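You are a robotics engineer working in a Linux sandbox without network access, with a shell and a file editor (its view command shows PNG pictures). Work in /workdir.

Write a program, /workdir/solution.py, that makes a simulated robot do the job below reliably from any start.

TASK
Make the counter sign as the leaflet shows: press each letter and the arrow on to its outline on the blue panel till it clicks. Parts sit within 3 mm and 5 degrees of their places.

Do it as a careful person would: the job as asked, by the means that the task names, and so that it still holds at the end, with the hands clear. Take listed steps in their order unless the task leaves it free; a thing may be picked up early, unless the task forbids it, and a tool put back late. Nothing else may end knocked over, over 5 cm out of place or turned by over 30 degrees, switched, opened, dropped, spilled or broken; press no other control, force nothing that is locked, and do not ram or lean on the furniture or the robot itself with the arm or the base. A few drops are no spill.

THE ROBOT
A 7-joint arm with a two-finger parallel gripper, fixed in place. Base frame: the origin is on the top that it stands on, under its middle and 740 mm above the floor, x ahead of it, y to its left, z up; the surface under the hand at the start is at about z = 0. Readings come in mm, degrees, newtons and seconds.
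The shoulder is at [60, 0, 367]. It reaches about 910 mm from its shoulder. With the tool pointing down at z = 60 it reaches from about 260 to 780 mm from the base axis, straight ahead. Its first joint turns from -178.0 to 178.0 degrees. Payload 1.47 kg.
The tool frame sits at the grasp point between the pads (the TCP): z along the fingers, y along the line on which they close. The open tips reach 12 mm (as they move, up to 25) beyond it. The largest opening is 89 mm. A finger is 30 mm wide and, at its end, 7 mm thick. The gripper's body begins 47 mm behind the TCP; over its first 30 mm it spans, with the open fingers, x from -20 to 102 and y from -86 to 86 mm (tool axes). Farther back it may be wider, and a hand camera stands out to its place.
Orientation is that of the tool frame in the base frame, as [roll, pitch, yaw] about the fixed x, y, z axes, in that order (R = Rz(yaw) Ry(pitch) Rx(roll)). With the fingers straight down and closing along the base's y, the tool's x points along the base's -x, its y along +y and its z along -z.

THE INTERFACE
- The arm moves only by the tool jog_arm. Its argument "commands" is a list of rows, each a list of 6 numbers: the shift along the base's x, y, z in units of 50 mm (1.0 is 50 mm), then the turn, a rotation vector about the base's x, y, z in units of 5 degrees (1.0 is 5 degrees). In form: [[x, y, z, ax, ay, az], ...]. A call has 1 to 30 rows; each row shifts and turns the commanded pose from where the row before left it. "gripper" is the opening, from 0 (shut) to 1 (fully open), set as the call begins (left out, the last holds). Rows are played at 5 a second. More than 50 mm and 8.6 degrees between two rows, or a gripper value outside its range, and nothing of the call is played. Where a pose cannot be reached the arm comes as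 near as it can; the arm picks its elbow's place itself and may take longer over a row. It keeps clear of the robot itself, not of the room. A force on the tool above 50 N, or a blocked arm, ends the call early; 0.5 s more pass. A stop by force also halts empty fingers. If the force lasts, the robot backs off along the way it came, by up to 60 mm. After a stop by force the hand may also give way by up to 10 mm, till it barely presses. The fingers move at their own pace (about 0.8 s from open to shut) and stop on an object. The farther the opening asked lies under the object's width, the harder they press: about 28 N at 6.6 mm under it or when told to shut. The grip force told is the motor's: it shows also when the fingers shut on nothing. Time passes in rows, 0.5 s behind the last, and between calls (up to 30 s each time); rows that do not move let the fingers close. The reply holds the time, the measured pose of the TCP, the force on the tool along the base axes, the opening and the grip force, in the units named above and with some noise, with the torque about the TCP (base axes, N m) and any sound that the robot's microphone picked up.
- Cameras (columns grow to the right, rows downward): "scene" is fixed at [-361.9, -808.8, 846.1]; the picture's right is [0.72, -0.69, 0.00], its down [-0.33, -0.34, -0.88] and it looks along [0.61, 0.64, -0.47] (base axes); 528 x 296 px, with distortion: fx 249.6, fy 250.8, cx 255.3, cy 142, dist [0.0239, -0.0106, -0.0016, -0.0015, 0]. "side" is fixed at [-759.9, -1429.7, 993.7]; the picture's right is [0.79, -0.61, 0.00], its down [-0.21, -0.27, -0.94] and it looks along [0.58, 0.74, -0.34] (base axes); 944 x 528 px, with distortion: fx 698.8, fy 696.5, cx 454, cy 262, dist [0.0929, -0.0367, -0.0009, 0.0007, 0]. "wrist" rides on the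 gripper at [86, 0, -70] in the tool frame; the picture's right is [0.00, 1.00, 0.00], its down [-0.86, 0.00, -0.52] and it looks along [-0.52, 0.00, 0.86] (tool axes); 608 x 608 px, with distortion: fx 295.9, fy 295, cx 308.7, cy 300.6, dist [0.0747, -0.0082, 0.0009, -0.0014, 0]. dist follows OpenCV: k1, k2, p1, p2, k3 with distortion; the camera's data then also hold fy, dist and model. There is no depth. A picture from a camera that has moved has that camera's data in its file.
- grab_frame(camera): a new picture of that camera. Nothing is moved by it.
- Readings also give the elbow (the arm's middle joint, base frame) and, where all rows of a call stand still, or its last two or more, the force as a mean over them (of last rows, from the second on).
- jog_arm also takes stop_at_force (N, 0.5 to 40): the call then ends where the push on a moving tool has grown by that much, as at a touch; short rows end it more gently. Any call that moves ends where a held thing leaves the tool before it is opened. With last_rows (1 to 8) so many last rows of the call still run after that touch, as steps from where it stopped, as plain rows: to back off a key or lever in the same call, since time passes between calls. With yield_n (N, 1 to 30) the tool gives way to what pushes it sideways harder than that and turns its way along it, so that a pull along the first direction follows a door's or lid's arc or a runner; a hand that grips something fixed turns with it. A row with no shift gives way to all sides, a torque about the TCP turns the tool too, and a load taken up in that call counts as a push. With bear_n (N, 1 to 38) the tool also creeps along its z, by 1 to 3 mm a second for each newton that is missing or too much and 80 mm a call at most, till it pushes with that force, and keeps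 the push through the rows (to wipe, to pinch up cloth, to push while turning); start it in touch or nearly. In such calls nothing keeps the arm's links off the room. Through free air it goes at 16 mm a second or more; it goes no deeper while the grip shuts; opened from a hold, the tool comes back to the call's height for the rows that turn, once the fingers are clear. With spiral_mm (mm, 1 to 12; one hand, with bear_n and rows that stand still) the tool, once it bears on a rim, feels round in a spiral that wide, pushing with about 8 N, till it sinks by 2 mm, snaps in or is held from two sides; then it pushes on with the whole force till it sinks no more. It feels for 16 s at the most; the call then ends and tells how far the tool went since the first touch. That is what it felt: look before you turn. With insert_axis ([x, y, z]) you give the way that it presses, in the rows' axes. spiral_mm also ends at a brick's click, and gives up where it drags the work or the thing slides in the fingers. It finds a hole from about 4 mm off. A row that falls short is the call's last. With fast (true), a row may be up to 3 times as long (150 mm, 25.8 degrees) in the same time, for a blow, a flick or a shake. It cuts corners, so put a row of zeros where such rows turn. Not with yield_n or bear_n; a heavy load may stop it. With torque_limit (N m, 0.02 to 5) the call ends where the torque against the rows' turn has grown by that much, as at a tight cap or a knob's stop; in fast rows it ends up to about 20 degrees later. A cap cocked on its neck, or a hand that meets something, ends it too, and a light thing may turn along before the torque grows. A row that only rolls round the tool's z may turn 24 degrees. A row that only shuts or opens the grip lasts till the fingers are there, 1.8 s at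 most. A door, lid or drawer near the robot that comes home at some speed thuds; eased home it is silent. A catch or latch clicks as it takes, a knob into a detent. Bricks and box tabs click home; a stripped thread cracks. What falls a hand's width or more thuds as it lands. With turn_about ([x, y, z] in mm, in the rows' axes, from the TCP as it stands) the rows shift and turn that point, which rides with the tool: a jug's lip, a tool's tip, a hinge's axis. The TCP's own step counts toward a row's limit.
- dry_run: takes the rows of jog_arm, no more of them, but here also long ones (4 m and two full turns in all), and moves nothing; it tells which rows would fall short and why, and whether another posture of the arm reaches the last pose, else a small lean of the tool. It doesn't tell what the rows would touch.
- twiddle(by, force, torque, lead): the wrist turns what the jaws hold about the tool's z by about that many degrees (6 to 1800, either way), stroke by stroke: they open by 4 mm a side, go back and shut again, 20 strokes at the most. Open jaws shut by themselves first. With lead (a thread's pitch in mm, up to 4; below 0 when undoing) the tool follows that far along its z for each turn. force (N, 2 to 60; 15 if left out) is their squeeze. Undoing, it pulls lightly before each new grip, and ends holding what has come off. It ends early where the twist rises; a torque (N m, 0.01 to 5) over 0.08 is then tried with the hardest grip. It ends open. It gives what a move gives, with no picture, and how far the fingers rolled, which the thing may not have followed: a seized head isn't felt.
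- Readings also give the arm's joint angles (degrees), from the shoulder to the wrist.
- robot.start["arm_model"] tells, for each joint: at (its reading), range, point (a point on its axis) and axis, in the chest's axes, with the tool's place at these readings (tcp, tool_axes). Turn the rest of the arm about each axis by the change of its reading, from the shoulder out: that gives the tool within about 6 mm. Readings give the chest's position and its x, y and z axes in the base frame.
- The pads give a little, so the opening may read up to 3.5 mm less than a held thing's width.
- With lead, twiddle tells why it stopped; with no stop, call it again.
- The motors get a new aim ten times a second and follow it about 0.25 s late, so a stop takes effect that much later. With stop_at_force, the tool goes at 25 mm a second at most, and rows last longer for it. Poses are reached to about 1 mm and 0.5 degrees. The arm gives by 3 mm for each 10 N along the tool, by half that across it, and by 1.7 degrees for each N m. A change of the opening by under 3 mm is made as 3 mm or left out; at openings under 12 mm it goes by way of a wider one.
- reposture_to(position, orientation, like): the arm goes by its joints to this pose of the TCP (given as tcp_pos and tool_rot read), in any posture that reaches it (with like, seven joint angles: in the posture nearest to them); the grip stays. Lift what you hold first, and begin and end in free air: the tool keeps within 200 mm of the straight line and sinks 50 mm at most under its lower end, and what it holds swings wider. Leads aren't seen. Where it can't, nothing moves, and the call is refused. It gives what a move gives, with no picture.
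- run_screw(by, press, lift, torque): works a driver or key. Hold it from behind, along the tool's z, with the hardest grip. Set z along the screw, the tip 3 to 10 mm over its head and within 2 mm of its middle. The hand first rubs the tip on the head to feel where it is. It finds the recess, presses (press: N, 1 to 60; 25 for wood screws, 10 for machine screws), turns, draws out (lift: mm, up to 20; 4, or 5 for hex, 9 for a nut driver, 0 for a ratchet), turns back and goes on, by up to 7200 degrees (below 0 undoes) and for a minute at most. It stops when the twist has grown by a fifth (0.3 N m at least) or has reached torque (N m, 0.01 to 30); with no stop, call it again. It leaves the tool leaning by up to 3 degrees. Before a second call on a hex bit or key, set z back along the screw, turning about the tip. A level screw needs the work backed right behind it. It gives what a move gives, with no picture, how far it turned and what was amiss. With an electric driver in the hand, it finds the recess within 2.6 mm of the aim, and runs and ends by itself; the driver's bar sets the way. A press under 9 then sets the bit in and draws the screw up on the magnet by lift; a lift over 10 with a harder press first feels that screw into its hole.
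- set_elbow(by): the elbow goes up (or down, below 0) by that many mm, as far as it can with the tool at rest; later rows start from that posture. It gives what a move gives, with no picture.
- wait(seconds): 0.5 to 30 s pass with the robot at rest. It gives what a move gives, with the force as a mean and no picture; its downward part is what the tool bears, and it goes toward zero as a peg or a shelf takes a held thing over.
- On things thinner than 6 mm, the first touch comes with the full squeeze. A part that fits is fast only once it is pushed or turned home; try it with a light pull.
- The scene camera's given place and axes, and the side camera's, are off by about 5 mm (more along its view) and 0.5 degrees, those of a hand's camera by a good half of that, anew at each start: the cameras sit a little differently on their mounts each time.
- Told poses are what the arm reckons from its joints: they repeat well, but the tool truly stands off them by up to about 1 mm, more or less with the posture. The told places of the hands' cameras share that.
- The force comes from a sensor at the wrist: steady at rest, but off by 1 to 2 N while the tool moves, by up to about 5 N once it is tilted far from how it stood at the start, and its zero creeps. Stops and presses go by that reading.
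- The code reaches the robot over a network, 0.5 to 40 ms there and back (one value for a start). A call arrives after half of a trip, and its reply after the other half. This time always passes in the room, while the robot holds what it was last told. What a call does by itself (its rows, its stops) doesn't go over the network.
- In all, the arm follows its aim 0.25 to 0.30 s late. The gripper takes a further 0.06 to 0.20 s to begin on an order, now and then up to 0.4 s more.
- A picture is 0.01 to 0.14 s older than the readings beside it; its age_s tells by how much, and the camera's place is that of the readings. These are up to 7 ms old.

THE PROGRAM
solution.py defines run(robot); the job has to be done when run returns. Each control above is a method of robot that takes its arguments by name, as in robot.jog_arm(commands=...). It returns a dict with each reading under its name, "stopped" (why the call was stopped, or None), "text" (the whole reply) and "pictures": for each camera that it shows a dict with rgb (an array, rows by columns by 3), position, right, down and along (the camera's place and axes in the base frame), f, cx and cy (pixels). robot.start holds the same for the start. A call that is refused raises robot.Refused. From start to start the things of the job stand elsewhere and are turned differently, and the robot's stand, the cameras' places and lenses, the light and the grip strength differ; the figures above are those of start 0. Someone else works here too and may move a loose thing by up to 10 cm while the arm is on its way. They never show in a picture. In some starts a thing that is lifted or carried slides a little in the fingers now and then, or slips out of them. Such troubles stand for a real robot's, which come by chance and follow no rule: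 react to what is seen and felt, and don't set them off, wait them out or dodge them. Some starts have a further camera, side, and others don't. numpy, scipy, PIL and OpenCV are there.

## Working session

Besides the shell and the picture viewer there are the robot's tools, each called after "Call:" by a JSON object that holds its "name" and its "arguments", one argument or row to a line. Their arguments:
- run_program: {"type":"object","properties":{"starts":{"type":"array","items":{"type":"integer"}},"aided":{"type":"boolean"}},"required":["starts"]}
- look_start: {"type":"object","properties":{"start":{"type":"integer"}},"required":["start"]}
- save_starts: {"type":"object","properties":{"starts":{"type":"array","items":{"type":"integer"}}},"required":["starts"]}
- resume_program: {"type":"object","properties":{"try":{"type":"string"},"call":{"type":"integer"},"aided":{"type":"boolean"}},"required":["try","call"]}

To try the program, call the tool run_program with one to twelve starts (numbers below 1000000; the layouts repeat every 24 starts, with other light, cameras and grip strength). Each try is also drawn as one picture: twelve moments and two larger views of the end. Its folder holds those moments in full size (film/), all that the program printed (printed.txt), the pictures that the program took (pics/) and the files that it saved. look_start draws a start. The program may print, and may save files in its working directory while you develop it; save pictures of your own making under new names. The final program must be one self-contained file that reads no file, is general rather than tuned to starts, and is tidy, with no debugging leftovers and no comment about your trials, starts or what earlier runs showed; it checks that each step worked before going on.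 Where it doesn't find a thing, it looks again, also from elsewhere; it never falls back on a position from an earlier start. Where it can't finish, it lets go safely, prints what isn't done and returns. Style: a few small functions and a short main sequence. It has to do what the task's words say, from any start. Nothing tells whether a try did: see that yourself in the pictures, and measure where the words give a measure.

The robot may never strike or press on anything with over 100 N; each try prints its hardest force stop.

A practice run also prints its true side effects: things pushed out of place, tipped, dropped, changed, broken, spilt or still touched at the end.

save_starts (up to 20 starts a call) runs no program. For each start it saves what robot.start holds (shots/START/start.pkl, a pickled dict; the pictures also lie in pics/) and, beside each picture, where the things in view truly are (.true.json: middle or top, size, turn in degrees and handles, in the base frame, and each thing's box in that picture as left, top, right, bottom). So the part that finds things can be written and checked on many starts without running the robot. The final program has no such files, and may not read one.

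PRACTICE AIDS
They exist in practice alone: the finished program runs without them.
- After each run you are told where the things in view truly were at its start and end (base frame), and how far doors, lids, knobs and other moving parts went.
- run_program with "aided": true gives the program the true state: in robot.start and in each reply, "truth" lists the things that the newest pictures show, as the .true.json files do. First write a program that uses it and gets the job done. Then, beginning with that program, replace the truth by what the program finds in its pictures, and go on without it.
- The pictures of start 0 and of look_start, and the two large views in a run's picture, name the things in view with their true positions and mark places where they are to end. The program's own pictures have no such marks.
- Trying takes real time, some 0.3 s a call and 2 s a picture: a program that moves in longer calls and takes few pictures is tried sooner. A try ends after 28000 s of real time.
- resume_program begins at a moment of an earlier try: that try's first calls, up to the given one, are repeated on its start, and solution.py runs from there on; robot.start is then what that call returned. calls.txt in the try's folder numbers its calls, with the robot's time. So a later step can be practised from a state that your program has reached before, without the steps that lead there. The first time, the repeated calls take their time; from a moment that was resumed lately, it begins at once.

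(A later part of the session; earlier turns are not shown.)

```bash
cd /workdir; cat parts/e_arm.py parts/f_plan.py
```

```text
# ---------------------------------------------------------------- the arm

SHOULDER = np.array([60.0, 0.0, 367.0])
UPPER_ARM, FOREARM, WRIST_OFFSET, HAND_LENGTH = 297.7, 351.2, 76.0, 247.0
FLIP = spin(180)            # turns an upright frame into one with the fingers down
OPEN = 88.9
CAMERA = np.array([86.0, 0.0, -70.0])
CARRY = 42.0                # a height that clears all that lies about


class Trouble(Exception):
    """A step did not work out; the message says which."""


def tip_length(width):
    """How far the fingertips reach beyond the TCP at an opening."""
    return np.interp(width, [0, 13, 27, 40, 51, 59, 71, 89], [24.8, 25.2, 25, 24, 22.7, 21.1, 18.4, 12.3])


@lru_cache(999)
def finger_points(width):
    tips = grid(np.linspace(-15, 15, 9), [0, 3.3, 6.5], [0, -6, -13, -20])
    backs = grid(np.linspace(-15, 15, 5), [0, 12.5], [-20, -32, -45])
    finger = np.vstack([tips, backs, grid([-18, 0, 18], [20], [-45])]) + (0, width / 2, tip_length(width))
    return np.vstack([finger, finger * (1, -1, 1)])


BODY = np.vstack([grid([-22, 0, 22], np.linspace(-86, 86, 7), [-47, -77]),
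                  grid([-40, 0, 40], np.linspace(-60, 60, 5), [-85, -120, -160]),
                  grid([50, 75, 102], [-45, 0, 45], [-47, -75, -105])])


def hand_points(width):
    return np.vstack([finger_points(width)[::2], BODY])


def azimuth(point):
    return np.degrees(np.arctan2(point[1], point[0] - SHOULDER[0]))


def tool_pose(point, roll=0.0, lean=0.0):
    """Fingers down at a point, leaning outward by `lean`; at roll 0 the camera is on the far side."""
    return shift(*point) @ spin(z=azimuth(point)) @ spin(y=-lean) @ spin(z=roll) @ FLIP


def attitude(tool):
    """A tool's lean (a rotation vector) and roll, seen from the shoulder."""
    upright = spin(z=-azimuth(tool[:3, 3])) @ tool @ FLIP
    roll = heading(upright)
    return untwist(upright @ spin(z=-roll))[3:], roll


def limbs(tool):
    """Wrist and elbow for a tool pose with the elbow up, and the wrist's distance from the shoulder."""
    flange = carry(tool, [0, 0, -HAND_LENGTH])
    outward = unit((flange - SHOULDER) * (1, 1, 0))
    wrist = flange - WRIST_OFFSET * unit(outward - tool[:3, 2] * (outward @ tool[:3, 2]))
    span = np.linalg.norm(wrist - SHOULDER)
    line, foot = (wrist - SHOULDER) / span, (span ** 2 + UPPER_ARM ** 2 - FOREARM ** 2) / (2 * span)
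    rise = np.sqrt(max(UPPER_ARM ** 2 - foot ** 2, 0)) * unit(np.array([0, 0, 1]) - line * line[2])
    return wrist, SHOULDER + foot * line + rise, span


def plain_posture(tool):
    """Rough joint angles for a tool pose with the elbow straight above."""
    wrist, elbow, _ = limbs(tool)
    outward = spin(z=azimuth(tool[:3, 3]))[:3, 0]
    upper, fore, hand = (np.degrees(np.arctan2(link @ outward, link[2]))
                         for link in (elbow - SHOULDER, wrist - elbow, tool[:3, 2]))
    upper, fore = upper - 10.2, fore % 360 + 12.8
    return np.array([azimuth(tool[:3, 3]), upper, 0, fore - upper, 0, hand % 360 - fore, -attitude(tool)[1]])


def strain(tool):
    """How awkward a pose is for the arm; infinite where it is out of reach."""
    span, (lean, roll) = limbs(tool)[2], attitude(tool)
    if not 140 < span < 646 or abs(roll) > 168:
        return np.inf
    return (np.linalg.norm(lean) / 20) ** 2 + (roll / 130) ** 4 + max((span - 600) / 40, (190 - span) / 18, 0) ** 2


def box_distance(points, low, high):
    beyond = np.maximum(np.subtract(low, points), np.subtract(points, high))
    return np.linalg.norm(np.maximum(beyond, 0), axis=1) + np.minimum(beyond.max(1), 0)


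def leaflet_distance(points, leaflet):
    """The leaflet is a wedge whose printed face looks along its -y."""
    x, y, z = carry(inverse(leaflet), points).T
    return np.maximum.reduce([np.abs(x) - 210, z - 265, y - 97, -97 - y, 0.451 * z - 0.893 * (y + 97)])


def stand_distance(points):
    column = np.hypot(*(points - SHOULDER)[:, :2].T) - 66
    return np.minimum(box_distance(points, (-135, -125, 68), (135, 225, 100)), column)


def clearance(tool, hand, leaflet):
    """Spare room, beyond the safety margins, between the arm and the leaflet, the robot's stand or the table."""
    hand, flange, (wrist, elbow, _) = carry(tool, hand), carry(tool, [0, 0, -HAND_LENGTH]), limbs(tool)
    arm = np.vstack([np.linspace(carry(tool, [0, 0, -130]), flange, 4), np.linspace(flange, wrist, 3),
                     np.linspace(wrist, elbow, 6)])
    return min(stand_distance(hand).min() - 5, wrist[2] - 100,
               leaflet_distance(hand, leaflet).min() - 20, leaflet_distance(arm, leaflet).min() - 70)


def lowest(tool, hand):
    return carry(tool, hand)[:, 2].min()


def sweep(first, last, stride, curved=False):
    """Poses from one to another, a row apart, rolling the way that the wrist can; straight or round the shoulder."""
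    ends = []
    for tool in (first, last):
        x, y, z = tool[:3, 3]
        place = (azimuth((x, y)), np.hypot(x - SHOULDER[0], y)) if curved else (x, y)
        ends.append(np.hstack([place, z, *attitude(tool)]))
    for count in (1, 2, 3, 4, 6, 8, 10, 13, 16, 20, 25, 30, 40, 60):
        poses = []
        for a, b, z, *lean, roll in np.linspace(*ends, count + 1):
            point = carry(spin(z=a), [b, 0, z]) + (SHOULDER[0], 0, 0) if curved else (a, b, z)
            poses.append(shift(*point) @ spin(z=azimuth(point)) @ spin(*lean) @ spin(z=roll) @ FLIP)
        if all(close(*pair, stride, 8) for pair in zip(poses, poses[1:])):
            break
    return poses[1:]


def route(first, last, hand, leaflet, stride):
    """The lowest way between two poses that is clear of everything, or None."""
    least = min(0, clearance(first, hand, leaflet) - 2, clearance(last, hand, leaflet) - 2)
    floor = min(CARRY, lowest(first, hand), lowest(last, hand)) - 3
    tightest = min(170, limbs(first)[2], limbs(last)[2]) - 12
    for height, curved in product((0, 80, 120, 170, 240, 320), (False, True)):
        raised = [shift(z=max(0, height - tool[2, 3])) @ tool for tool in (first, last)]
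        across = sweep(*raised, stride, curved)
        if height and limbs(raised[1])[2] > 640:
            across = [tool for tool in across if limbs(tool)[2] <= 640] or [raised[0]]
        up = sweep(first, raised[0], stride) if height > first[2, 3] else []
        poses = up + across + (sweep(across[-1], last, stride) if height > last[2, 3] else [])
        if all(tightest < limbs(tool)[2] < 648 and clearance(tool, hand, leaflet) >= least
               and lowest(tool, hand) >= floor for tool in poses):
            return poses
    return None


class Arm:
    """The robot, moved by poses."""

    def __init__(self, robot):
        self.robot, self.mount, self.clicks = robot, np.eye(4), 0
        self.hold = None        # the tool's pose in the frame of the part that it holds
        self.focus = SHOULDER   # where the part in work was last known to be
        self.note(robot.start)

    def note(self, reply):
        self.tool = pose(Rotation.from_euler("xyz", reply["tool_rot"], degrees=True).as_matrix(), reply["tcp_pos"])
        self.width, self.force = reply["gripper_width"], np.array(reply["force"])
        self.elbow = np.array(reply["elbow"])
        self.clicks += len(re.findall(r"heard:.*(?:snap|click)", reply["text"]))
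        if self.hold is not None:
            self.focus = (self.tool @ inverse(self.hold))[:3, 3]
            if self.width < 8 or "left the tool" in (reply["stopped"] or ""):
                self.hold = None
                raise Trouble("the part slipped out of the fingers")
        return reply

    def call(self, control, **arguments):
        try:
            return getattr(self.robot, control)(**arguments)
        except self.robot.Refused as refusal:
            raise Trouble(f"the robot refused a move ({refusal})") from refusal

    def shape(self):
        """Points on the hand and on what it holds, in the tool's frame."""
        load = [] if self.hold is None else carry(inverse(self.hold), grid([-24, 24], [-26, 26], [-HALF, HALF]))
        return np.vstack([hand_points(self.width), *load])

    def rows(self, poses):
        return np.round([[*((last - first)[:3, 3] / 50), *(untwist(last @ inverse(first))[3:] / 5)]
                         for first, last in zip([self.tool, *poses], poses)], 5).tolist()

    def play(self, poses, **options):
        """Move through poses; True if the move was stopped."""
        return bool(self.note(self.call("jog_arm", commands=self.rows(poses), **options))["stopped"])

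    def line(self, goal, step=20.0, **options):
        """Move straight to a near pose; True if the move was stopped."""
        six = untwist(inverse(self.tool) @ goal)
        count = min(int(max(np.linalg.norm(six[:3]) / step, np.linalg.norm(six[3:]) / 6)) + 1, 30)
        return self.play([self.tool @ twist(six * (k + 1) / count) for k in range(count)], **options)

    def rise(self, height):
        """Go straight up till all of the hand and its load is at least this high."""
        self.line(shift(z=max(0, height - lowest(self.tool, self.shape()))) @ self.tool, 14)

    def descend(self, goal, height, step, force):
        """Come straight down on to a pose from a height above it, stopping at a touch."""
        heights = np.linspace(height, 0, int(height / step) + 2)
        return self.play([shift(z=z) @ goal for z in heights], stop_at_force=force)

    def reaches(self, goal):
        return "fall short" not in self.call("dry_run", commands=self.rows([goal]))["text"]

    def travel(self, goal, leaflet):
        """Go to a pose clear of everything, keeping the elbow above the arm."""
        poses = route(self.tool, goal, self.shape(), leaflet, 45 if self.hold is None else 30)
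        if poses is None:
            raise Trouble("there is no clear way")
        for piece in np.array_split(poses, len(poses) // 9 + 1):
            if self.play(list(piece)):
                raise Trouble("the arm was stopped on its way")
            if np.linalg.norm(self.elbow - limbs(self.tool)[1]) > 70:
                self.note(self.call("set_elbow", by=250))
            if not close(self.tool, piece[-1], 4, 2):
                self.line(piece[-1])
            if not close(self.tool, piece[-1], 20, 8):
                raise Trouble("a pose is out of reach")

    def reposture(self, tool):
        """Go to a pose in free air by the joints, ending with the elbow straight above."""
        angles = Rotation.from_matrix(tool[:3, :3]).as_euler("xyz", degrees=True)
        self.note(self.call("reposture_to", position=tool[:3, 3].tolist(), orientation=angles.tolist(),
                            like=plain_posture(tool).tolist()))

    def grip(self, width):
        self.hold = None
        self.play([self.tool], gripper=float(np.clip(width / OPEN, 0, 1)))

    def look(self):
        return View(self.call("grab_frame", camera="wrist")["pictures"]["wrist"], self.mount)


# ---------------------------------------------------------------- planning

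TIP_RISE = 3.0              # of the fingertips above a part's back
GAPE = 14.0                 # how much wider than a part the fingers open to take it
HOVER = 55.0
STEEPEST = 62               # lean of the fingers that leaves the hand clear of the table
MIRROR_Z, MIRROR_Y = np.diag([1, 1, -1, 1]), np.diag([1, -1, 1, 1])


@dataclass(eq=False)
class Pinch:
    tool: np.ndarray        # in the part's frame
    width: float
    cost: float
    turn: float             # of the closing line against the part


def pinch_at(rim, angle, lean, offset):
    """The pinch of a rim whose closing line is turned by `angle`, or None where the pads would find no hold."""
    low_corner = (-15 * np.sign(lean), 0, 0)
    tips = shift(offset, 0, TIP_RISE - HALF) @ spin(y=-lean) @ FLIP @ shift(*np.negative(low_corner))
    covered = []
    for z, margin in ((HALF, -2), (HALF - 7, 1.5)):
        x, _, beyond = carry(inverse(tips), rim + (0, 0, z)).T
        covered.append((np.abs(x) < 15 - margin) & (beyond < -margin))
    if not covered[1].any():
        return None
    low, high = rim[covered[0], 1].min(), rim[covered[0], 1].max()
    near, far = (rim[covered[1] & (np.abs(rim[:, 1] - side) < 0.5), 0] for side in (low, high))
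    if not (near.size and far.size and 11 < high - low < 66):
        return None
    lever = min(near.max() - far.min(), far.max() - near.min())
    middle = (max(near.min(), far.min()) + min(near.max(), far.max())) / 2
    insecure = 2.5 * np.exp(-lever / 4) + (middle / 25) ** 2 + ((tips[0, 3] - middle) / 25) ** 2
    hidden = (min(lean, 0) / 18) ** 2 + 3 * (high - low < 25)
    tool = spin(z=angle) @ shift(y=(low + high) / 2) @ tips @ shift(z=-tip_length(high - low))
    return Pinch(tool, high - low, insecure + hidden, angle) if lever > -3 else None


@lru_cache(None)
def pinches(name):
    """The best hold on a part's rim for each closing line and each lean about that line."""
    rim, found = along_loops(SHAPES[name][:1], 0.5, 0)[0], []
    for angle, lean in product(range(0, 360, 6), (-34, -24, -12, 0, 12, 22, 32, 42, 52, STEEPEST)):
        turned = carry(spin(z=-angle), rim)
        holds = list(filter(None, (pinch_at(turned, angle, lean, offset) for offset in range(-26, 27, 2))))
        found += sorted(holds, key=lambda hold: hold.cost)[:1]
    return found


def holds_for(part):
    """The pinches from a part's upper side, each moved up as far as keeps the fingertips off the table."""
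    found = []
    for pinch in pinches(part.name):
        upper, back = (np.eye(4), np.eye(4)) if tilt(part.place) < 90 else (MIRROR_Z, MIRROR_Y)
        tool = part.place @ upper @ pinch.tool @ back
        lift = np.clip(3 - min(lowest(tool, finger_points(pinch.width + gape)) for gape in (0, GAPE)), 0, 4.5)
        found.append(Pinch(upper @ shift(z=lift) @ pinch.tool @ back, pinch.width, pinch.cost + 0.3 * lift, pinch.turn))
    return found


def hand_room(tool, width, others, panel):
    """The least distance from the hand, at this opening, to the panel or any of the other parts."""
    fingers, body = carry(tool, finger_points(width)), carry(tool, BODY)
    room = box_distance(carry(inverse(panel), fingers), (*-PANEL_HALF, -50), (*PANEL_HALF, -2)).min()
    for other in others:
        local, apart = carry(inverse(other.place), fingers), body - other.place[:3, 3]
        room = min(room, np.maximum(-depth_in(other.name, local), np.abs(local[:, 2]) - HALF).min(),
                   np.maximum(np.hypot(*apart[:, :2].T) - 45, apart[:, 2] - 20).min())
    return room


def seated_parts(panel, step):
    """What stands on the panel beside a step's place: the parts before it, and studs where the later ones go."""
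    return [Part(STEPS[other][0], panel @ seat(other) @ shift(z=0 if other < step else STUD - 2 * HALF - 2), 1)
            for other in range(len(STEPS)) if other != step]


def effort(tool, width, others, panel, leaflet):
    """The cost of coming down to a pose with the fingers among other parts; infinite where it can't be done."""
    above, hand = shift(z=HOVER) @ tool, hand_points(width)
    cost = max(strain(tool), strain(above))
    if cost == np.inf or lowest(tool, BODY) < 20 or lowest(tool, hand) < 2:
        return np.inf
    room, spare = hand_room(tool, width, others, panel), min(clearance(at, hand, leaflet) for at in (tool, above))
    if room < 1 or spare < -12:
        return np.inf
    return cost + (max(5 - room, 0) / 2) ** 2 + (max(10 - spare, 0) / 10) ** 2


def pokes(point):
    """Tool poses that put the end of the shut fingers on a point, each with the cost of its lean."""
    for roll, lean in product(range(-160, 161, 10), (-20, -12, -6, 0, 6, 12, 20, 30)):
        tool = tool_pose(point, roll, lean)
        tips = carry(tool, finger_points(0))
        end = tips[tips[:, 2] < tips[:, 2].min() + 0.5].mean(0)
        yield shift(*(point - end)) @ tool, np.abs(tool[2, :2]) @ (25, 12)


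def viewpoints(point, distance, rolls, leaflet):
    """Tool poses from which the camera sees a point above the fingertips, each with its cost."""
    spot = CAMERA + distance * carry(spin(y=-20), [0, 0, 1])
    for roll, lean in product(rolls, (-15, 0, 12, 25, 38)):
        tool = tool_pose(point, roll, lean) @ shift(*-spot)
        sight = np.linspace(point, carry(tool, CAMERA), 15)
        if strain(tool) < np.inf and leaflet_distance(sight, leaflet).min() > 25 and lowest(tool, hand_points(0)) > 60:
            spare = clearance(tool, hand_points(OPEN), leaflet)
            if spare > 0:
                yield tool, strain(tool) + max(30 - spare, 0) / 30


def turning(first, last):
    """The cost of rolling the hand from one pose to another."""
    return abs(attitude(first)[1] - attitude(last)[1]) / 300


def cheapest(options, missing):
    """The option of least cost out of (option, cost) pairs."""
    option, cost = min(options, key=lambda pair: pair[1], default=(None, np.inf))
    if cost == np.inf:
        raise Trouble(missing)
    return option
```

```bash
cd /workdir; cat parts/g_job.py; cat dev/hook.py dev/tail.py dev/build.sh dev/spoil.py
```

```text
# ---------------------------------------------------------------- the bench and what lies on it

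SURVEYS = [(24, (72, 24, -24, -72)), (10, (-96, -48, 0, 48, 96))]       # lean, and azimuths
ALL_ROLLS = range(-150, 151, 25)
RIM = np.array([(0, 0, 0), (30, 0, 0), (-30, 0, 0), (0, 30, 0), (0, -30, 0)])
NEAR = 330.0                # the camera sees a part well from within this distance


class Bench:
    """What is known of the things on the table, kept up to date by looking."""

    def __init__(self, arm):
        self.arm, self.panel, self.leaflet, self.bare = arm, None, None, None
        self.loose, self.done = [], 0
        self.viewed = []        # the last poses that pictures were taken from

    def survey(self):
        """Look round from high above for the panel and the leaflet; calibrate the camera; note the loose parts."""
        arm, views, fits = self.arm, [], []
        arm.line(shift(z=380 - arm.tool[2, 3]) @ arm.tool, 40)
        for lean, azimuths in SURVEYS:
            for way in sorted(azimuths, reverse=azimuth(arm.tool[:3, 3]) > 0):
                arm.reposture(tool_pose(carry(shift(SHOULDER[0]) @ spin(z=way), [460, 0, 380]), 0, lean))
                views.append(arm.look())
                fits.append(search_panel(views[-1], self.done))
            self.panel, match = max(fits, key=lambda fit: fit[1])
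            self.leaflet, score = search_leaflet(views, self.panel)
            if match > LIKELY and score > 2.1:
                break
        else:
            raise Trouble("the panel or the leaflet is not to be seen")
        surveyed = self.panel
        self.calibrate()
        for view in views:
            view.eye = view.told @ arm.mount
            self.scan(view, 650)
        self.bare, self.leaflet = bare_table(views), search_leaflet(views, surveyed)[0]

    def calibrate(self):
        """Find how the camera sits on its mount from views of the panel at three rolls."""
        sights = []
        for rolls in 3 * [range(-130, -69, 15), range(-30, 31, 15), range(70, 131, 15)]:
            view = self.see_panel(rolls)
            sights = [*sights[-2:], (view, fit_panel(view, self.done, self.panel, (10, 10, 10, 2, 2, 5))[0])]
            if len(sights) == 3:
                mount, panel, miss = solve_mount(sights)
                log('mount', untwist(mount), miss)
                if miss < 4:
                    self.arm.mount, self.panel = mount, panel
                    return
        raise Trouble("the views of the panel do not agree")

    def view(self, point, distance=240, rolls=ALL_ROLLS):
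        """A picture of a point from a handy side not used lately, or None if the camera can't get there."""
        arm = self.arm
        for far in (distance, distance + 80, distance + 160):
            options = [(tool, cost + turning(arm.tool, tool) + 2 * sum(close(tool, old, 70, 40) for old in self.viewed))
                       for tool, cost in viewpoints(point, far, rolls, self.leaflet)]
            if options:
                if arm.hold is None and arm.width < OPEN - 5:
                    arm.grip(OPEN)
                arm.travel(cheapest(options, "no view"), self.leaflet)
                self.viewed.append(arm.tool)
                return arm.look()
        return None

    def track_panel(self, view):
        """Update the panel's place from a picture; False if the picture does not show it there."""
        place, match = fit_panel(view, self.done, self.panel)
        log('panel', untwist(place), match)
        if match > LIKELY:
            self.panel = levelled(place, place[2, 3])
        return match > LIKELY

    def see_panel(self, rolls=ALL_ROLLS):
        """A picture of the whole panel, wherever it has been moved."""
        for distance, sides in ((260, rolls), (360, rolls), (360, ALL_ROLLS), (360, ALL_ROLLS)):
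            view = self.view(self.panel[:3, 3], distance, sides)
            if view is not None:
                self.panel = max((self.panel, LIKELY), search_panel(view, self.done), key=lambda fit: fit[1])[0]
                if self.track_panel(view):
                    return view
        raise Trouble("the panel is not to be seen")

    def scan(self, view, reach, wanted=None):
        """Renew the loose parts within reach of the camera that a picture shows."""
        def distance(point):
            return np.linalg.norm(point - view.eye[:3, 3])

        def plain(point):
            return distance(point) < reach and in_sight(view, point + RIM, self.leaflet).all()

        def taken(point):
            parts = [part.place for part in self.loose] + [self.panel @ seat(step) for step in range(self.done)]
            return any(np.linalg.norm((place[:3, 3] - point)[:2]) < 33 for place in parts)

        shown = [part for part in self.loose if plain(part.place[:3, 3])]
        self.loose = [part for part in self.loose if part not in shown]
        looks = [(part.place[:3, 3], kin(part.name), [part]) for part in shown]
        for point, names, known in looks + [(*spot, []) for spot in spots(view, self.panel, self.leaflet)]:
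            if distance(point) < reach and not taken(point):
                part = name_part(view, point, names, known, wanted if plain(point) else None)
                part.near = distance(point) < NEAR and plain(part.place[:3, 3]) and part.match > LIKELY
                log('  scan', part.name, untwist(part.place), round(tilt(part.place)), round(part.match, 2), part.near, len(known))
                if part.match > (LIKELY if known else 0.45) and not taken(part.place[:3, 3]):
                    self.loose.append(part)

    def inspect(self, point, wanted):
        """Look from close by at the table round a point."""
        view = self.view(np.array([*point[:2], BOARD_TOP + HALF]))
        if view is not None:
            self.scan(view, NEAR, wanted)

    def candidates(self, name):
        """The loose parts of this shape, those near the last place of work first."""
        return sorted((part for part in self.loose if part.name == name),
                      key=lambda part: np.linalg.norm(part.place[:3, 3] - self.arm.focus) + 1000 * (part.match < LIKELY))

    def places_to_look(self, name):
        for _ in range(2):
            yield from (part.place[:3, 3] for part in self.candidates(name))
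            yield from (self.arm.focus, self.arm.focus, self.panel[:3, 3])
            yield from (part.place[:3, 3] for part in list(self.loose) if not part.near)
            for radius, way in product((250, 420), range(0, 360, 45)):
                yield carry(self.panel @ spin(z=way), [radius, 0, 0])

    def find(self, name):
        """A loose part of this shape, seen from close by."""
        found, places = [part for part in self.candidates(name)[:1] if part.near], self.places_to_look(name)
        while not found:
            point = next(places, None)
            if point is None:
                raise Trouble("it is not to be found")
            self.inspect(point, name)
            found = [part for part in self.candidates(name) if part.near]
        return found[0]

    def seat(self):
        """Where the next part is to sit."""
        return self.panel @ seat(self.done)

    def effort(self, tool, width, spared=None):
        """The cost of coming down to a pose among all that is on the bench, but for one part."""
        others = [part for part in self.loose if part is not spared] + seated_parts(self.panel, self.done)
        return effort(tool, width, others, self.panel, self.leaflet)

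    def free_points(self):
        """Points on the bare table where a part can be laid down and comfortably picked up again, near ones first."""
        points = CHART_POINTS[::8, ::8][ndimage.distance_transform_edt(self.bare > 0.5)[::8, ::8] * CELL > 70]
        radii = np.linalg.norm((points - SHOULDER)[:, :2], axis=1)
        beside = box_distance(carry(inverse(self.panel), points), (*-PANEL_HALF, -50), (*PANEL_HALF, 50))
        points = points[(radii > 300) & (radii < 620) & (beside > 70) & (leaflet_distance(points, self.leaflet) > 150)]
        points = [point for point in points if all(np.linalg.norm(part.place[:3, 3] - point) > 90 for part in self.loose)]
        return sorted(points, key=lambda point: np.linalg.norm(point - self.arm.tool[:3, 3]))


# ---------------------------------------------------------------- the work

SET_GAPE = 7.0              # how much the fingers open to let go
HIGH_HOVER, LOW_HOVER = CARRY - PANEL_TOP, STUD + 4
GIVE = np.array([0.15, 0.15, 0.3])      # of the arm, in mm a newton


def choose_pinch(bench, part, tried):
    """The best pinch for taking a part: one that can also seat it or, if its back is up, turn it over."""
    def cost(pinch):
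        taking = bench.effort(part.place @ pinch.tool, pinch.width + GAPE, part)
        if taking == np.inf:
            return taking
        if tilt(part.place) > 90:
            onward = 0 if slant(pinch.tool) > STEEPEST - 1 else 25
        else:
            onward = min(bench.effort(bench.seat() @ pinch.tool, pinch.width + SET_GAPE, part) + 0.5 * pinch.cost, 7)
        repeats = sum(abs(wrap(pinch.turn - turn)) < 20 for turn in tried)
        return taking + pinch.cost + onward + 2 * repeats + turning(bench.arm.tool, part.place @ pinch.tool)

    return cheapest(((pinch, cost(pinch)) for pinch in holds_for(part)), "there is no way to take hold of it")


def topple(bench, part):
    """Push a part that stands on its edge over on to its back."""
    arm, facing = bench.arm, unit(part.place[:3, 2] * (1, 1, 0))
    top = (*part.place[:2, 3], carry(part.place, corners(part.name))[:, 2].max() - 10)
    before, behind = shift(*32 * facing), shift(*-10 * facing)
    tool = cheapest(((tool, cost + bench.effort(before @ tool, 0) + bench.effort(behind @ tool, 0, part)
                      + 10 * abs(tool[:3, 0] @ facing)) for tool, cost in pokes(top)), "there is no way to lay it flat")
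    arm.grip(0)
    arm.travel(shift(z=30) @ before @ tool, bench.leaflet)
    if not arm.descend(before @ tool, 27, 4, 4):
        arm.line(behind @ tool, 4, stop_at_force=4)
    arm.line(shift(z=30) @ arm.tool)


def approach(bench, name, tried):
    """Hover over a part until a picture confirms where it lies; gives the part and the pinch."""
    arm, seen = bench.arm, None
    for _ in range(8):
        part = bench.find(name)
        arm.focus = part.place[:3, 3]
        if slant(part.place) > 70:
            topple(bench, part)
            raise Trouble("it stood on its edge")
        pinch = choose_pinch(bench, part, tried)
        log('pinch', pinch.turn, slant(pinch.tool), pinch.width, pinch.cost, attitude(part.place @ pinch.tool))
        above = shift(z=HOVER) @ part.place @ pinch.tool
        tried.append(pinch.turn)
        if seen is not None and close(arm.tool, above, 15, 9):
            return part, pinch
        arm.travel(above, bench.leaflet)
        tried.pop()
        arm.grip(max(pinch.width + GAPE, 62))
        seen = name_part(arm.look(), part.place[:3, 3], kin(name), [part])
        log('hover', seen.name, untwist(seen.place), round(tilt(seen.place)), seen.match, *gap(seen.place, part.place))
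        if seen.name == name and seen.match > LIKELY:
            part.place = seen.place
        else:
            part.near, seen = False, None
    raise Trouble("it does not stay where it is seen")


def pick(bench, name, tried):
    """Take a part of this shape and lift it; `tried` collects the turns of the pinches used."""
    arm = bench.arm
    part, pinch = approach(bench, name, tried)
    grasp = part.place @ pinch.tool
    if not arm.reaches(grasp):
        raise Trouble("it is out of reach")
    arm.line(shift(z=30) @ grasp, gripper=(pinch.width + GAPE) / OPEN)
    arm.grip(pinch.width + GAPE)
    if arm.descend(grasp, 27, 4, 5):
        arm.line(shift(z=1) @ arm.tool)
    log('grasp off', untwist(inverse(grasp) @ arm.tool))
    if not close(arm.tool, grasp, 7, 5):
        raise Trouble("the fingers met something beside it")
    arm.grip(0)
    log('width', arm.width, pinch.width)
    if abs(arm.width - pinch.width) > 7 or arm.width < 8:
        arm.grip(max(arm.width, pinch.width) + SET_GAPE)
        raise Trouble("the fingers did not close on it")
    arm.hold = inverse(part.place) @ arm.tool
    bench.loose.remove(part)
    arm.rise(CARRY)


def measure_hold(arm, view, name):
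    """See how the part sits in the fingers now."""
    expected = Part(name, arm.tool @ inverse(arm.hold), 1)
    place, match = fit_part(view, name, expected.place, 6)
    if match < SURE:
        part = name_part(view, expected.place[:3, 3], [name], [expected])
        place, match = max((place, match + 0.05), (part.place, part.match), key=lambda fit: fit[1])
    log('held', untwist(inverse(expected.place) @ place), match)
    if match < 0.5:
        raise Trouble("it is not seen in the fingers")
    arm.hold = inverse(place) @ arm.tool


def line_up(bench, name):
    """Bring the held part just over its studs, by pictures that show both."""
    arm, height = bench.arm, HIGH_HOVER
    for _ in range(8):
        goal = bench.seat() @ arm.hold
        if bench.effort(goal, arm.width + SET_GAPE) == np.inf:
            raise Trouble("it cannot be seated as it is held")
        arm.travel(shift(z=height) @ goal, bench.leaflet)
        view = arm.look()
        measure_hold(arm, view, name)
        if not bench.track_panel(view):
            arm.rise(CARRY)
            bench.see_panel()
        log('lineup', height, *gap(goal, bench.seat() @ arm.hold))
        if height == LOW_HOVER and close(goal, bench.seat() @ arm.hold, 2, 2):
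            return
        height = LOW_HOVER if close(goal, bench.seat() @ arm.hold, 7, 7) else HIGH_HOVER
        if height == HIGH_HOVER:
            arm.rise(CARRY - 2)
    raise Trouble("it could not be lined up with its outline")


def set_on_studs(bench, name):
    """Lower the held part on to its studs, feeling for them if need be, and let go."""
    arm = bench.arm
    line_up(bench, name)
    goal = bench.seat() @ arm.hold
    arm.line(shift(z=LOW_HOVER - 1) @ goal)
    arm.descend(shift(z=-1.5) @ goal, LOW_HOVER, 1.5, 8)
    log('set', untwist(inverse(bench.seat()) @ arm.tool @ inverse(arm.hold)))
    if (arm.tool - goal)[2, 3] > STUD - 2.3:
        arm.play(3 * [arm.tool], bear_n=9, spiral_mm=3, insert_axis=[0, 0, -1])
        log('spiral', untwist(inverse(bench.seat()) @ arm.tool @ inverse(arm.hold)))
    if (arm.tool - goal)[2, 3] > STUD - 2.3:
        raise Trouble("it did not go on to its studs")
    arm.grip(arm.width + SET_GAPE)
    arm.line(shift(z=HOVER) @ arm.tool)


def on_seat(bench, view, step):
    """Whether a picture shows a step's part on its outline, face up."""
    name, place = STEPS[step][0], bench.panel @ seat(step)
    part = solid_part(view, name, *fit_part(view, name, place, 3))
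    x, y, z, *turns = untwist(inverse(place) @ part.place)
    log('offset', step, untwist(inverse(place) @ part.place), part.match)
    return part.match > 0.45 and np.hypot(x, y) < 3 and z < 5 and np.linalg.norm(turns) < 6


def press(bench, name):
    """Press the part with the shut fingertips, harder and harder and straight down, till it clicks."""
    arm, clicks = bench.arm, bench.arm.clicks
    touch = cheapest(((tool, cost + effort(tool, 0, [], bench.panel, bench.leaflet) + turning(arm.tool, tool))
                      for tool, cost in pokes(carry(bench.seat(), [*PRESS_POINTS[name], HALF]))),
                     "there is no way to press it")
    arm.grip(0)
    arm.travel(shift(z=25) @ touch, bench.leaflet)
    arm.descend(shift(z=-1) @ touch, 22, 3, 5)
    log('touch', untwist(inverse(touch) @ arm.tool), tilt(touch @ FLIP))
    for _ in range(20):
        if arm.clicks > clicks or abs((arm.tool - touch)[2, 3]) > 5:
            break
        step = GIVE * (*arm.force[:2], -np.clip(45 - arm.force[2], 2.5, 8))
        if arm.play([shift(*step * share) @ arm.tool for share in (0.5, 1)]):
            break
    log('pressed', untwist(inverse(touch) @ arm.tool), arm.force, arm.clicks - clicks)
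    arm.line(shift(z=HOVER + 10) @ arm.tool)


def press_home(bench, name, clicks):
    """See that the part is on its outline, and press it unless more than `clicks` have been heard."""
    for _ in range(3):
        bench.arm.grip(OPEN)
        view = bench.arm.look()
        if not bench.track_panel(view):
            view = bench.see_panel()
        if not on_seat(bench, view, bench.done):
            raise Trouble("it does not sit on its studs")
        if bench.arm.clicks == clicks:
            press(bench, name)
        if bench.arm.clicks > clicks:
            return
    raise Trouble("it did not click")


def resting_ways(name, hold):
    """How a held part may be left on the table, with costs: flat or, if its back is up, tipped to fall face up."""
    angles = [0] if hold[2, 2] < 0 else [55, 65, 75, 85, -55, -65, -75, -85, 180]
    for angle, yaw in product(angles, range(0, 360, 30)):
        place = spin(z=yaw) @ spin(*angle * unit(hold[:3, 1] * (1, 1, 0)))
        yield shift(z=-lowest(place, corners(name))) @ place, (angle / 30) ** 2


def lay_down(bench, name):
    """Lay the held part on a free patch of the table."""
    arm = bench.arm
    tools = ((shift(*point) @ place @ arm.hold, cost)
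             for point, (place, cost) in product(bench.free_points()[:60:2], resting_ways(name, arm.hold)))
    goal = cheapest(((tool, cost + bench.effort(tool, arm.width + GAPE) + gap(arm.tool, tool)[0] / 300
                      + turning(arm.tool, tool)) for tool, cost in tools), "there is no room to lay it down")
    log('lay', untwist(goal @ inverse(arm.hold)), tilt(goal @ inverse(arm.hold)), attitude(goal))
    arm.travel(shift(z=CARRY) @ goal, bench.leaflet)
    arm.descend(shift(z=-4) @ goal, CARRY, 4, 4)
    arm.grip(arm.width + GAPE)


def recover(bench, name):
    """After trouble: lay down what the hand holds, lift the hand clear, and see how things lie there."""
    arm = bench.arm
    for tries_left in (3, 2, 1, 0):
        try:
            if arm.hold is not None and tries_left > 1:
                arm.rise(CARRY)
                lay_down(bench, name)
            elif arm.hold is not None:
                arm.line(shift(z=-lowest(arm.tool, arm.shape())) @ arm.tool, 4, stop_at_force=4)
                arm.grip(arm.width + GAPE)
            arm.rise(CARRY + 20)
            return bench.inspect(arm.focus, name)
        except Trouble as trouble:
            print(f"{name}: {trouble}")


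def fit_step(bench, name):
    """Get the next part home, trying again after any trouble."""
    tried, bench.viewed = [], []
    for _ in range(12):
        try:
            pick(bench, name, tried)
            clicks = bench.arm.clicks
            set_on_studs(bench, name)
            return press_home(bench, name, clicks)
        except Trouble as trouble:
            print(f"{name}: {trouble}")
            recover(bench, name)
    raise Trouble(f"{name} could not be fitted")


def run(robot):
    bench = Bench(Arm(robot))
    try:
        bench.survey()
        for name, _, _ in STEPS:
            fit_step(bench, name)
            bench.done += 1
        view = bench.see_panel()
        missing = [STEPS[step][0] for step in range(len(STEPS)) if not on_seat(bench, view, step)]
        print(f"Not seen in place: {', '.join(missing)}" if missing else "The sign is made: all parts have clicked home.")
    except Trouble as trouble:
        print(f"Stopped: {trouble}. Not done: {', '.join(name for name, _, _ in STEPS[bench.done:]) or 'the last look'}")


import pickle, time, os, builtins
np.set_printoptions(suppress=True,precision=2,linewidth=220)
_log=open('log.txt','w')
def log(*a):
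    builtins.print(*a,file=_log); _log.flush()
class Spy:
    """development only: logs calls and keeps pictures with the truth"""
    def __init__(s,robot): s._r=robot; s.start=robot.start; s.Refused=robot.Refused; s.last=robot.start; s.n=0; s.f=open('shots.pkl','wb'); s.t0=time.time(); s.truth={}; s.keep(robot.start)
    def keep(s,r):
        if r.get('truth'): s.now=r['truth']
    def __getattr__(s,name):
        fn=getattr(s._r,name)
        def call(**k):
            s.n+=1
            try: r=fn(**k)
            except s.Refused as e:
                log(f'  [{s.n}] {name} REFUSED {e}'); raise
            s.keep(r)
            if name=='grab_frame':
                pickle.dump(dict(n=s.n,pic=r['pictures'][k['camera']],truth=r.get('truth'),reply={a:b for a,b in s.last.items() if a not in('pictures','truth')}),s.f); s.f.flush()
                log(f'  [{s.n}] grab')
            elif name=='dry_run': log(f'  [{s.n}] dry {r["text"][:200]}')
            else:
                s.last=r; o={a:(len(b) if a=='commands' else np.round(b,2).tolist()) for a,b in k.items() if a not in('like','orientation','position')}
                extra=[l for l in r['text'].split('\n') if not l.startswith(('t:','tcp_pos','tool_rot','force:','moment','gripper_','joint','elbow','chest'))]
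                log(f"  [{s.n}] {name[:4]} {o} t={r['t']} p={r['tcp_pos']} r={r['tool_rot']} F={r['force']} M={r['moment']} w={r['gripper_width']}/{r['gripper_force']} q={[round(x) for x in r['joint angles']]} {' | '.join(extra)}")
            return r
        return call

_run=run
def print(*a):
    log('PRINT',*a); builtins.print(*a)
def run(robot):
    robot=Spy(robot); t0=time.process_time()
    try: _run(robot)
    except Exception:
        import traceback; log(traceback.format_exc()); raise
    log('real',time.time()-robot.t0,'cpu',time.process_time()-t0)
cd /workdir; cat parts/*.py dev/hook.py dev/tail.py > solution.py; python3 -m pyflakes solution.py 2>/dev/null; python3 -c "import ast;ast.parse(open('solution.py').read())"

_fit_step,_choose,_ways=fit_step,choose_pinch,resting_ways
def steep(bench,part,tried):
    return cheapest(((p,bench.effort(part.place@p.tool,p.width+GAPE,part)+p.cost+(0 if slant(p.tool)>61 else 25)+turning(bench.arm.tool,part.place@p.tool)) for p in holds_for(part)),'none')
def wrong_ways(name,hold):
    angles=[125,115,105,95,-125,-115,-105,-95,0]
    for angle,yaw in product(angles,range(0,360,30)):
        place=spin(z=yaw)@spin(*angle*unit(hold[:3,1]*(1,1,0)))
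        yield shift(z=-lowest(place,corners(name)))@place,((180-abs(angle))/30)**2
def fit_step(bench,name):
    global choose_pinch,resting_ways
    choose_pinch,resting_ways=steep,wrong_ways
    log('SPOIL',name)
    try: pick(bench,name,[])
    except Trouble as t: log('spoil failed',t)
    recover(bench,name)
    choose_pinch,resting_ways=_choose,_ways
    log('SPOILT',name)
    _fit_step(bench,name)
```

```bash
cd /workdir; grep -n "PRINT\|SPOIL\|^lay\|^pinch" runs/012_start57/log.txt | cut -c1-200 | tail -120
```

```text
45:SPOIL P
67:SPOILT P
98:pinch 270 0.0 42.0 0.18115150701950905 (array([ 0.41, -0.06,  0.  ]), np.float64(-40.020210958929674))
103:pinch 270 0.0 42.0 0.18115150701950905 (array([ 0.16,  0.11, -0.  ]), np.float64(-39.938304337498316))
150:SPOIL A
151:pinch 150 61.999999999999986 60.533320996790806 2.6262891893092393 (array([-51.67, -33.9 ,  -0.  ]), np.float64(-56.69552695229438))
159:pinch 150 61.999999999999986 60.533320996790806 2.6262891893092393 (array([-51.57, -33.41,   0.  ]), np.float64(-56.67817078414484))
169:lay [652.  96.   8.  -0.  -0. 180.] 1.2074182697257333e-06 (array([-39.56, -47.81,   0.  ]), np.float64(-40.20866186734715))
180:SPOILT A
181:pinch 180 0.0 52.0 0.016200711891105207 (array([ 0.05,  0.05, -0.  ]), np.float64(-18.875515468212196))
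187:pinch 180 0.0 52.0 0.016200711891105207 (array([0.08, 0.17, 0.  ]), np.float64(-18.946149447044682))
197:PRINT A: the part slipped out of the fingers
205:pinch 252 12.000000000000057 45.65071278216736 0.7122396901977627 (array([-6.35, -2.63, -0.  ]), np.float64(67.93763508048389))
212:pinch 252 12.000000000000057 45.65071278216736 0.7122396901977627 (array([-6.6 , -3.72,  0.  ]), np.float64(67.85394260626268))
251:SPOIL Y
260:pinch 330 61.999999999999986 59.633320996790815 2.943468013232453 (array([58.99, 16.64, -0.  ]), np.float64(105.25538102483652))
266:pinch 0 61.999999999999986 52.0 4.382465061496174 (array([43.83, 43.58,  0.  ]), np.float64(134.9218407449633))
271:pinch 150 61.999999999999986 59.63332099679081 2.9492534538792503 (array([-53.41,  -7.58,   0.  ]), np.float64(-77.06835069980252))
280:pinch 330 61.999999999999986 59.633320996790815 2.943468013232453 (array([55.09, 16.89, -0.  ]), np.float64(103.36338350404522))
289:pinch 90 61.999999999999986 46.0 3.1399211503793847 (array([-42.64,  41.59,   0.  ]), np.float64(-133.3069995837966))
300:pinch 90 61.999999999999986 46.0 3.1399211503793847 (array([-44.8 ,  42.75,   0.  ]), np.float64(-134.19437525165543))
310:PRINT Y: the part slipped out of the fingers
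320:SPOILT Y
321:pinch 180 0.0 52.0 0.020574367622550042 (array([ 0.1 ,  0.07, -0.  ]), np.float64(-49.207717264248686))
326:pinch 180 0.0 52.0 0.020574367622550042 (array([ 0.2 ,  0.15, -0.  ]), np.float64(-49.34848498385698))
366:SPOIL arrow
367:pinch 222 61.999999999999986 38.427493536052964 1.3403819977898104 (array([-56.62,  17.22,   0.  ]), np.float64(-106.16097400542799))
374:pinch 222 61.999999999999986 38.427493536052964 1.3403819977898104 (array([-59.32,  17.16,   0.  ]), np.float64(-106.14086318373913))
384:lay [300. 288.   8.  -0.  -0. 120.] 8.537736462515939e-07 (array([-57.24, -23.69,   0.  ]), np.float64(-67.50970440835722))
396:SPOILT arrow
397:pinch 270 0.0 47.0 0.3101092946514451 (array([ 2.37, -0.5 ,  0.  ]), np.float64(-21.866658627948816))
402:pinch 270 0.0 47.0 0.3101092946514451 (array([-0.03,  0.11,  0.  ]), np.float64(-21.337267953811462))
444:SPOIL H
445:pinch 180 61.999999999999986 52.0 0.7329145613279566 (array([ 26.13, -56.32,  -0.  ]), np.float64(24.75194465568088))
451:pinch 180 61.999999999999986 52.0 0.7329145613279566 (array([ 26.08, -56.31,  -0.  ]), np.float64(24.699550744525755))
461:lay [588.   128.    21.64 -95.38 -54.93 -87.35] 94.99999999990499 (array([-23.39,  23.36,  -0.  ]), np.float64(45.0802152799025))
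474:SPOILT H
546:PRINT H: it stood on its edge
558:PRINT H: it stood on its edge
569:PRINT H: it stood on its edge
580:PRINT H: it stood on its edge
590:pinch 180 0.0 52.00000000000001 0.0037585979824439246 (array([-0.17, -0.02,  0.  ]), np.float64(52.20136365737418))
597:pinch 180 0.0 52.00000000000001 0.27470739370894187 (array([-0.13,  0.78,  0.  ]), np.float64(52.05524938307664))
640:SPOIL E
647:pinch 270 61.999999999999986 38.00000000000001 0.9889145613279565 (array([-41.75, -45.74,   0.  ]), np.float64(-42.268089651050616))
654:pinch 270 61.999999999999986 38.00000000000001 0.9889145613279565 (array([-42.09, -45.76,  -0.  ]), np.float64(-42.33314554930495))
664:lay [524. 160.   8.  -0.   0.  60.] 2.091309789151873e-06 (array([-46.54, -41.  ,   0.  ]), np.float64(-48.687799842296315))
675:SPOILT E
676:pinch 270 0.0 38.00000000000001 0.7644676709196593 (array([-0.11, -0.03,  0.  ]), np.float64(-46.58159057239477))
682:pinch 270 0.0 38.00000000000001 0.7644676709196593 (array([0.04, 0.19, 0.  ]), np.float64(-46.65195998600361))
723:SPOIL R
724:pinch 90 61.999999999999986 41.90339440814231 0.6590899118930982 (array([57.8 , 24.33, -0.  ]), np.float64(111.67775083420118))
732:pinch 90 61.999999999999986 41.90339440814231 0.6590899118930982 (array([57.46, 23.52,  0.  ]), np.float64(112.40806766027895))
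742:lay [236. 256.   8.   0.  -0.  30.] 0.0 (array([ 56.59, -26.09,   0.  ]), np.float64(64.99641746428338))
754:SPOILT R
755:pinch 90 0.0 41.90339440814232 0.17105114435724703 (array([0.11, 0.08, 0.  ]), np.float64(62.74359416359248))
760:pinch 90 0.0 41.90339440814232 0.17105114435724703 (array([0.  , 0.11, 0.  ]), np.float64(62.722470633209))
807:SPOIL E
808:pinch 216 61.999999999999986 64.40472329461124 2.214394390113064 (array([-29.13, -54.85,  -0.  ]), np.float64(-27.997151982365928))
815:pinch 216 61.999999999999986 64.40472329461124 2.214394390113064 (array([-29.46, -55.05,   0.  ]), np.float64(-28.261681677122493))
825:lay [588.   128.    31.25 109.45  11.67  87.35] 94.99999999990499 (array([19.68, 26.53,  0.  ]), np.float64(-36.590034647456974))
837:SPOILT E
868:PRINT E: it stood on its edge
886:PRINT E: it stood on its edge
899:PRINT E: it stood on its edge
909:PRINT E: it stood on its edge
919:PRINT E: it stood on its edge
927:pinch 0 61.999999999999986 52.0 0.44171456132795617 (array([-37.51, -49.49,   0.  ]), np.float64(-36.95034973897845))
933:pinch 0 61.999999999999986 52.0 0.6047401074305547 (array([-35.12, -49.12,   0.  ]), np.float64(-38.045600354583065))
942:PRINT E: the part slipped out of the fingers
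950:pinch 270 61.999999999999986 38.00000000000001 0.9889145613279565 (array([ 46.03, -41.43,   0.  ]), np.float64(48.008045888466256))
959:pinch 270 61.999999999999986 38.00000000000001 0.9889145613279565 (array([ 45.94, -41.42,   0.  ]), np.float64(47.98159570690913))
968:PRINT E: it cannot be seated as it is held
970:lay [588.   128.     8.   173.7  -47.21  -0.  ] 179.99999914622634 (array([ 44.27, -43.33,  -0.  ]), np.float64(45.64982576494788))
980:pinch 270 61.999999999999986 38.00000000000001 0.9889145613279565 (array([ 44.23, -45.53,  -0.  ]), np.float64(49.24537671660243))
987:pinch 270 61.999999999999986 38.00000000000001 1.4891604495387105 (array([ 43.67, -45.66,   0.  ]), np.float64(48.639075409936076))
996:PRINT E: it cannot be seated as it is held
998:lay [588.   128.     8.   173.89 -46.5   -0.  ] 179.99999914622634 (array([ 44.54, -43.13,  -0.  ]), np.float64(45.703664987345796))
1008:pinch 0 61.999999999999986 52.0 0.44171456132795617 (array([-42.35, -45.06,   0.  ]), np.float64(-43.25012379794767))
1016:pinch 216 61.999999999999986 64.40472329461124 2.5078135080733386 (array([51.6 ,  9.36, -0.  ]), np.float64(102.99259087103573))
1025:pinch 0 61.999999999999986 52.0 0.44171456132795617 (array([-42.37, -45.05,   0.  ]), np.float64(-43.174196101651454))
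1034:pinch 0 61.999999999999986 52.0 0.5716453452966987 (array([-42.71, -45.7 ,   0.  ]), np.float64(-43.3089490216863))
1043:PRINT E: it cannot be seated as it is held
1045:lay [ 588.    128.      8.   -173.86   46.61    0.  ] 180.0 (array([-43.33, -44.56,   0.  ]), np.float64(-44.366641798918245))
1058:pinch 36 62.0 64.40472329461123 2.2143943901130605 (array([-61.17, -10.33,  -0.  ]), np.float64(-80.28754032475378))
1066:pinch 36 62.0 64.40472329461123 2.3414257990081824 (array([-61.57, -10.14,   0.  ]), np.float64(-80.53434085130239))
1068:PRINT E: it is out of reach
1076:pinch 36 62.0 64.40472329461123 2.268233478846829 (array([-60.96, -10.13,   0.  ]), np.float64(-80.62211050037831))
1082:pinch 36 62.0 64.40472329461123 2.3768509531077284 (array([-61.64, -10.13,  -0.  ]), np.float64(-80.5452522909746))
1084:PRINT E: it is out of reach
1094:PRINT E: a pose is out of reach
1099:PRINT E: a pose is out of reach
1104:PRINT E: a pose is out of reach
1109:PRINT E: a pose is out of reach
1110:pinch 0 61.999999999999986 52.0 0.6373441557046507 (array([-43.57, -44.55,  -0.  ]), np.float64(-43.947970086155806))
1118:pinch 216 61.999999999999986 64.40472329461124 2.569827025203316 (array([51.94,  9.69,  0.  ]), np.float64(102.06758999328999))
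1123:PRINT E: a pose is out of reach
1129:PRINT E: a pose is out of reach
1134:PRINT E: a pose is out of reach
1139:PRINT E: a pose is out of reach
1144:PRINT E: a pose is out of reach
1145:PRINT Stopped: E could not be fitted. Not done: E
```

```bash
cd /workdir; cat dev/joints.py; nproc; free -g | head -2; ls runs; ls runs/012_start57
```

```text
exec(open('/workdir/dev/plan.py').read().split("if __name__")[0])
import re
Rot=Rotation
exec(open('/workdir/dev/kin.py').read())
def calls(d):
    out=[]
    for l in open(f'/workdir/runs/{d}/log.txt'):
        m=re.match(r"  \[(\d+)\] (\w+) (\{.*?\}) t=(\S+) p=(\[.*?\]) r=(\[.*?\]).* q=(\[.*?\])(.*)",l)
        if m: out.append(dict(n=int(m[1]),kind=m[2],opt=eval(m[3]),t=float(m[4]),T=pose(Rot.from_euler('xyz',eval(m[6]),degrees=True).as_matrix(),eval(m[5])),q=np.array(eval(m[7]),float),txt=m[8]))
    return out
2
               total        used        free      shared  buff/cache   available
Mem:               3           0           3           0           0           3
003_start5
004_start0
005_start1
006_start24
006_start25
006_start26
006_start27
006_start28
006_start29
006_start30
006_start31
006_start32
006_start33
006_start34
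006_start35
007_start24
008_start24
008_start48
009_start36
009_start37
009_start38
009_start39
009_start40
009_start41
009_start43
009_start44
009_start45
009_start46
009_start47
010_start24
010_start25
011_start49
011_start50
011_start51
011_start52
011_start53
011_start54
012_start55
012_start57
calls.txt
film
film.png
log.txt
pics
printed.txt
shots.pkl
solution.py
```

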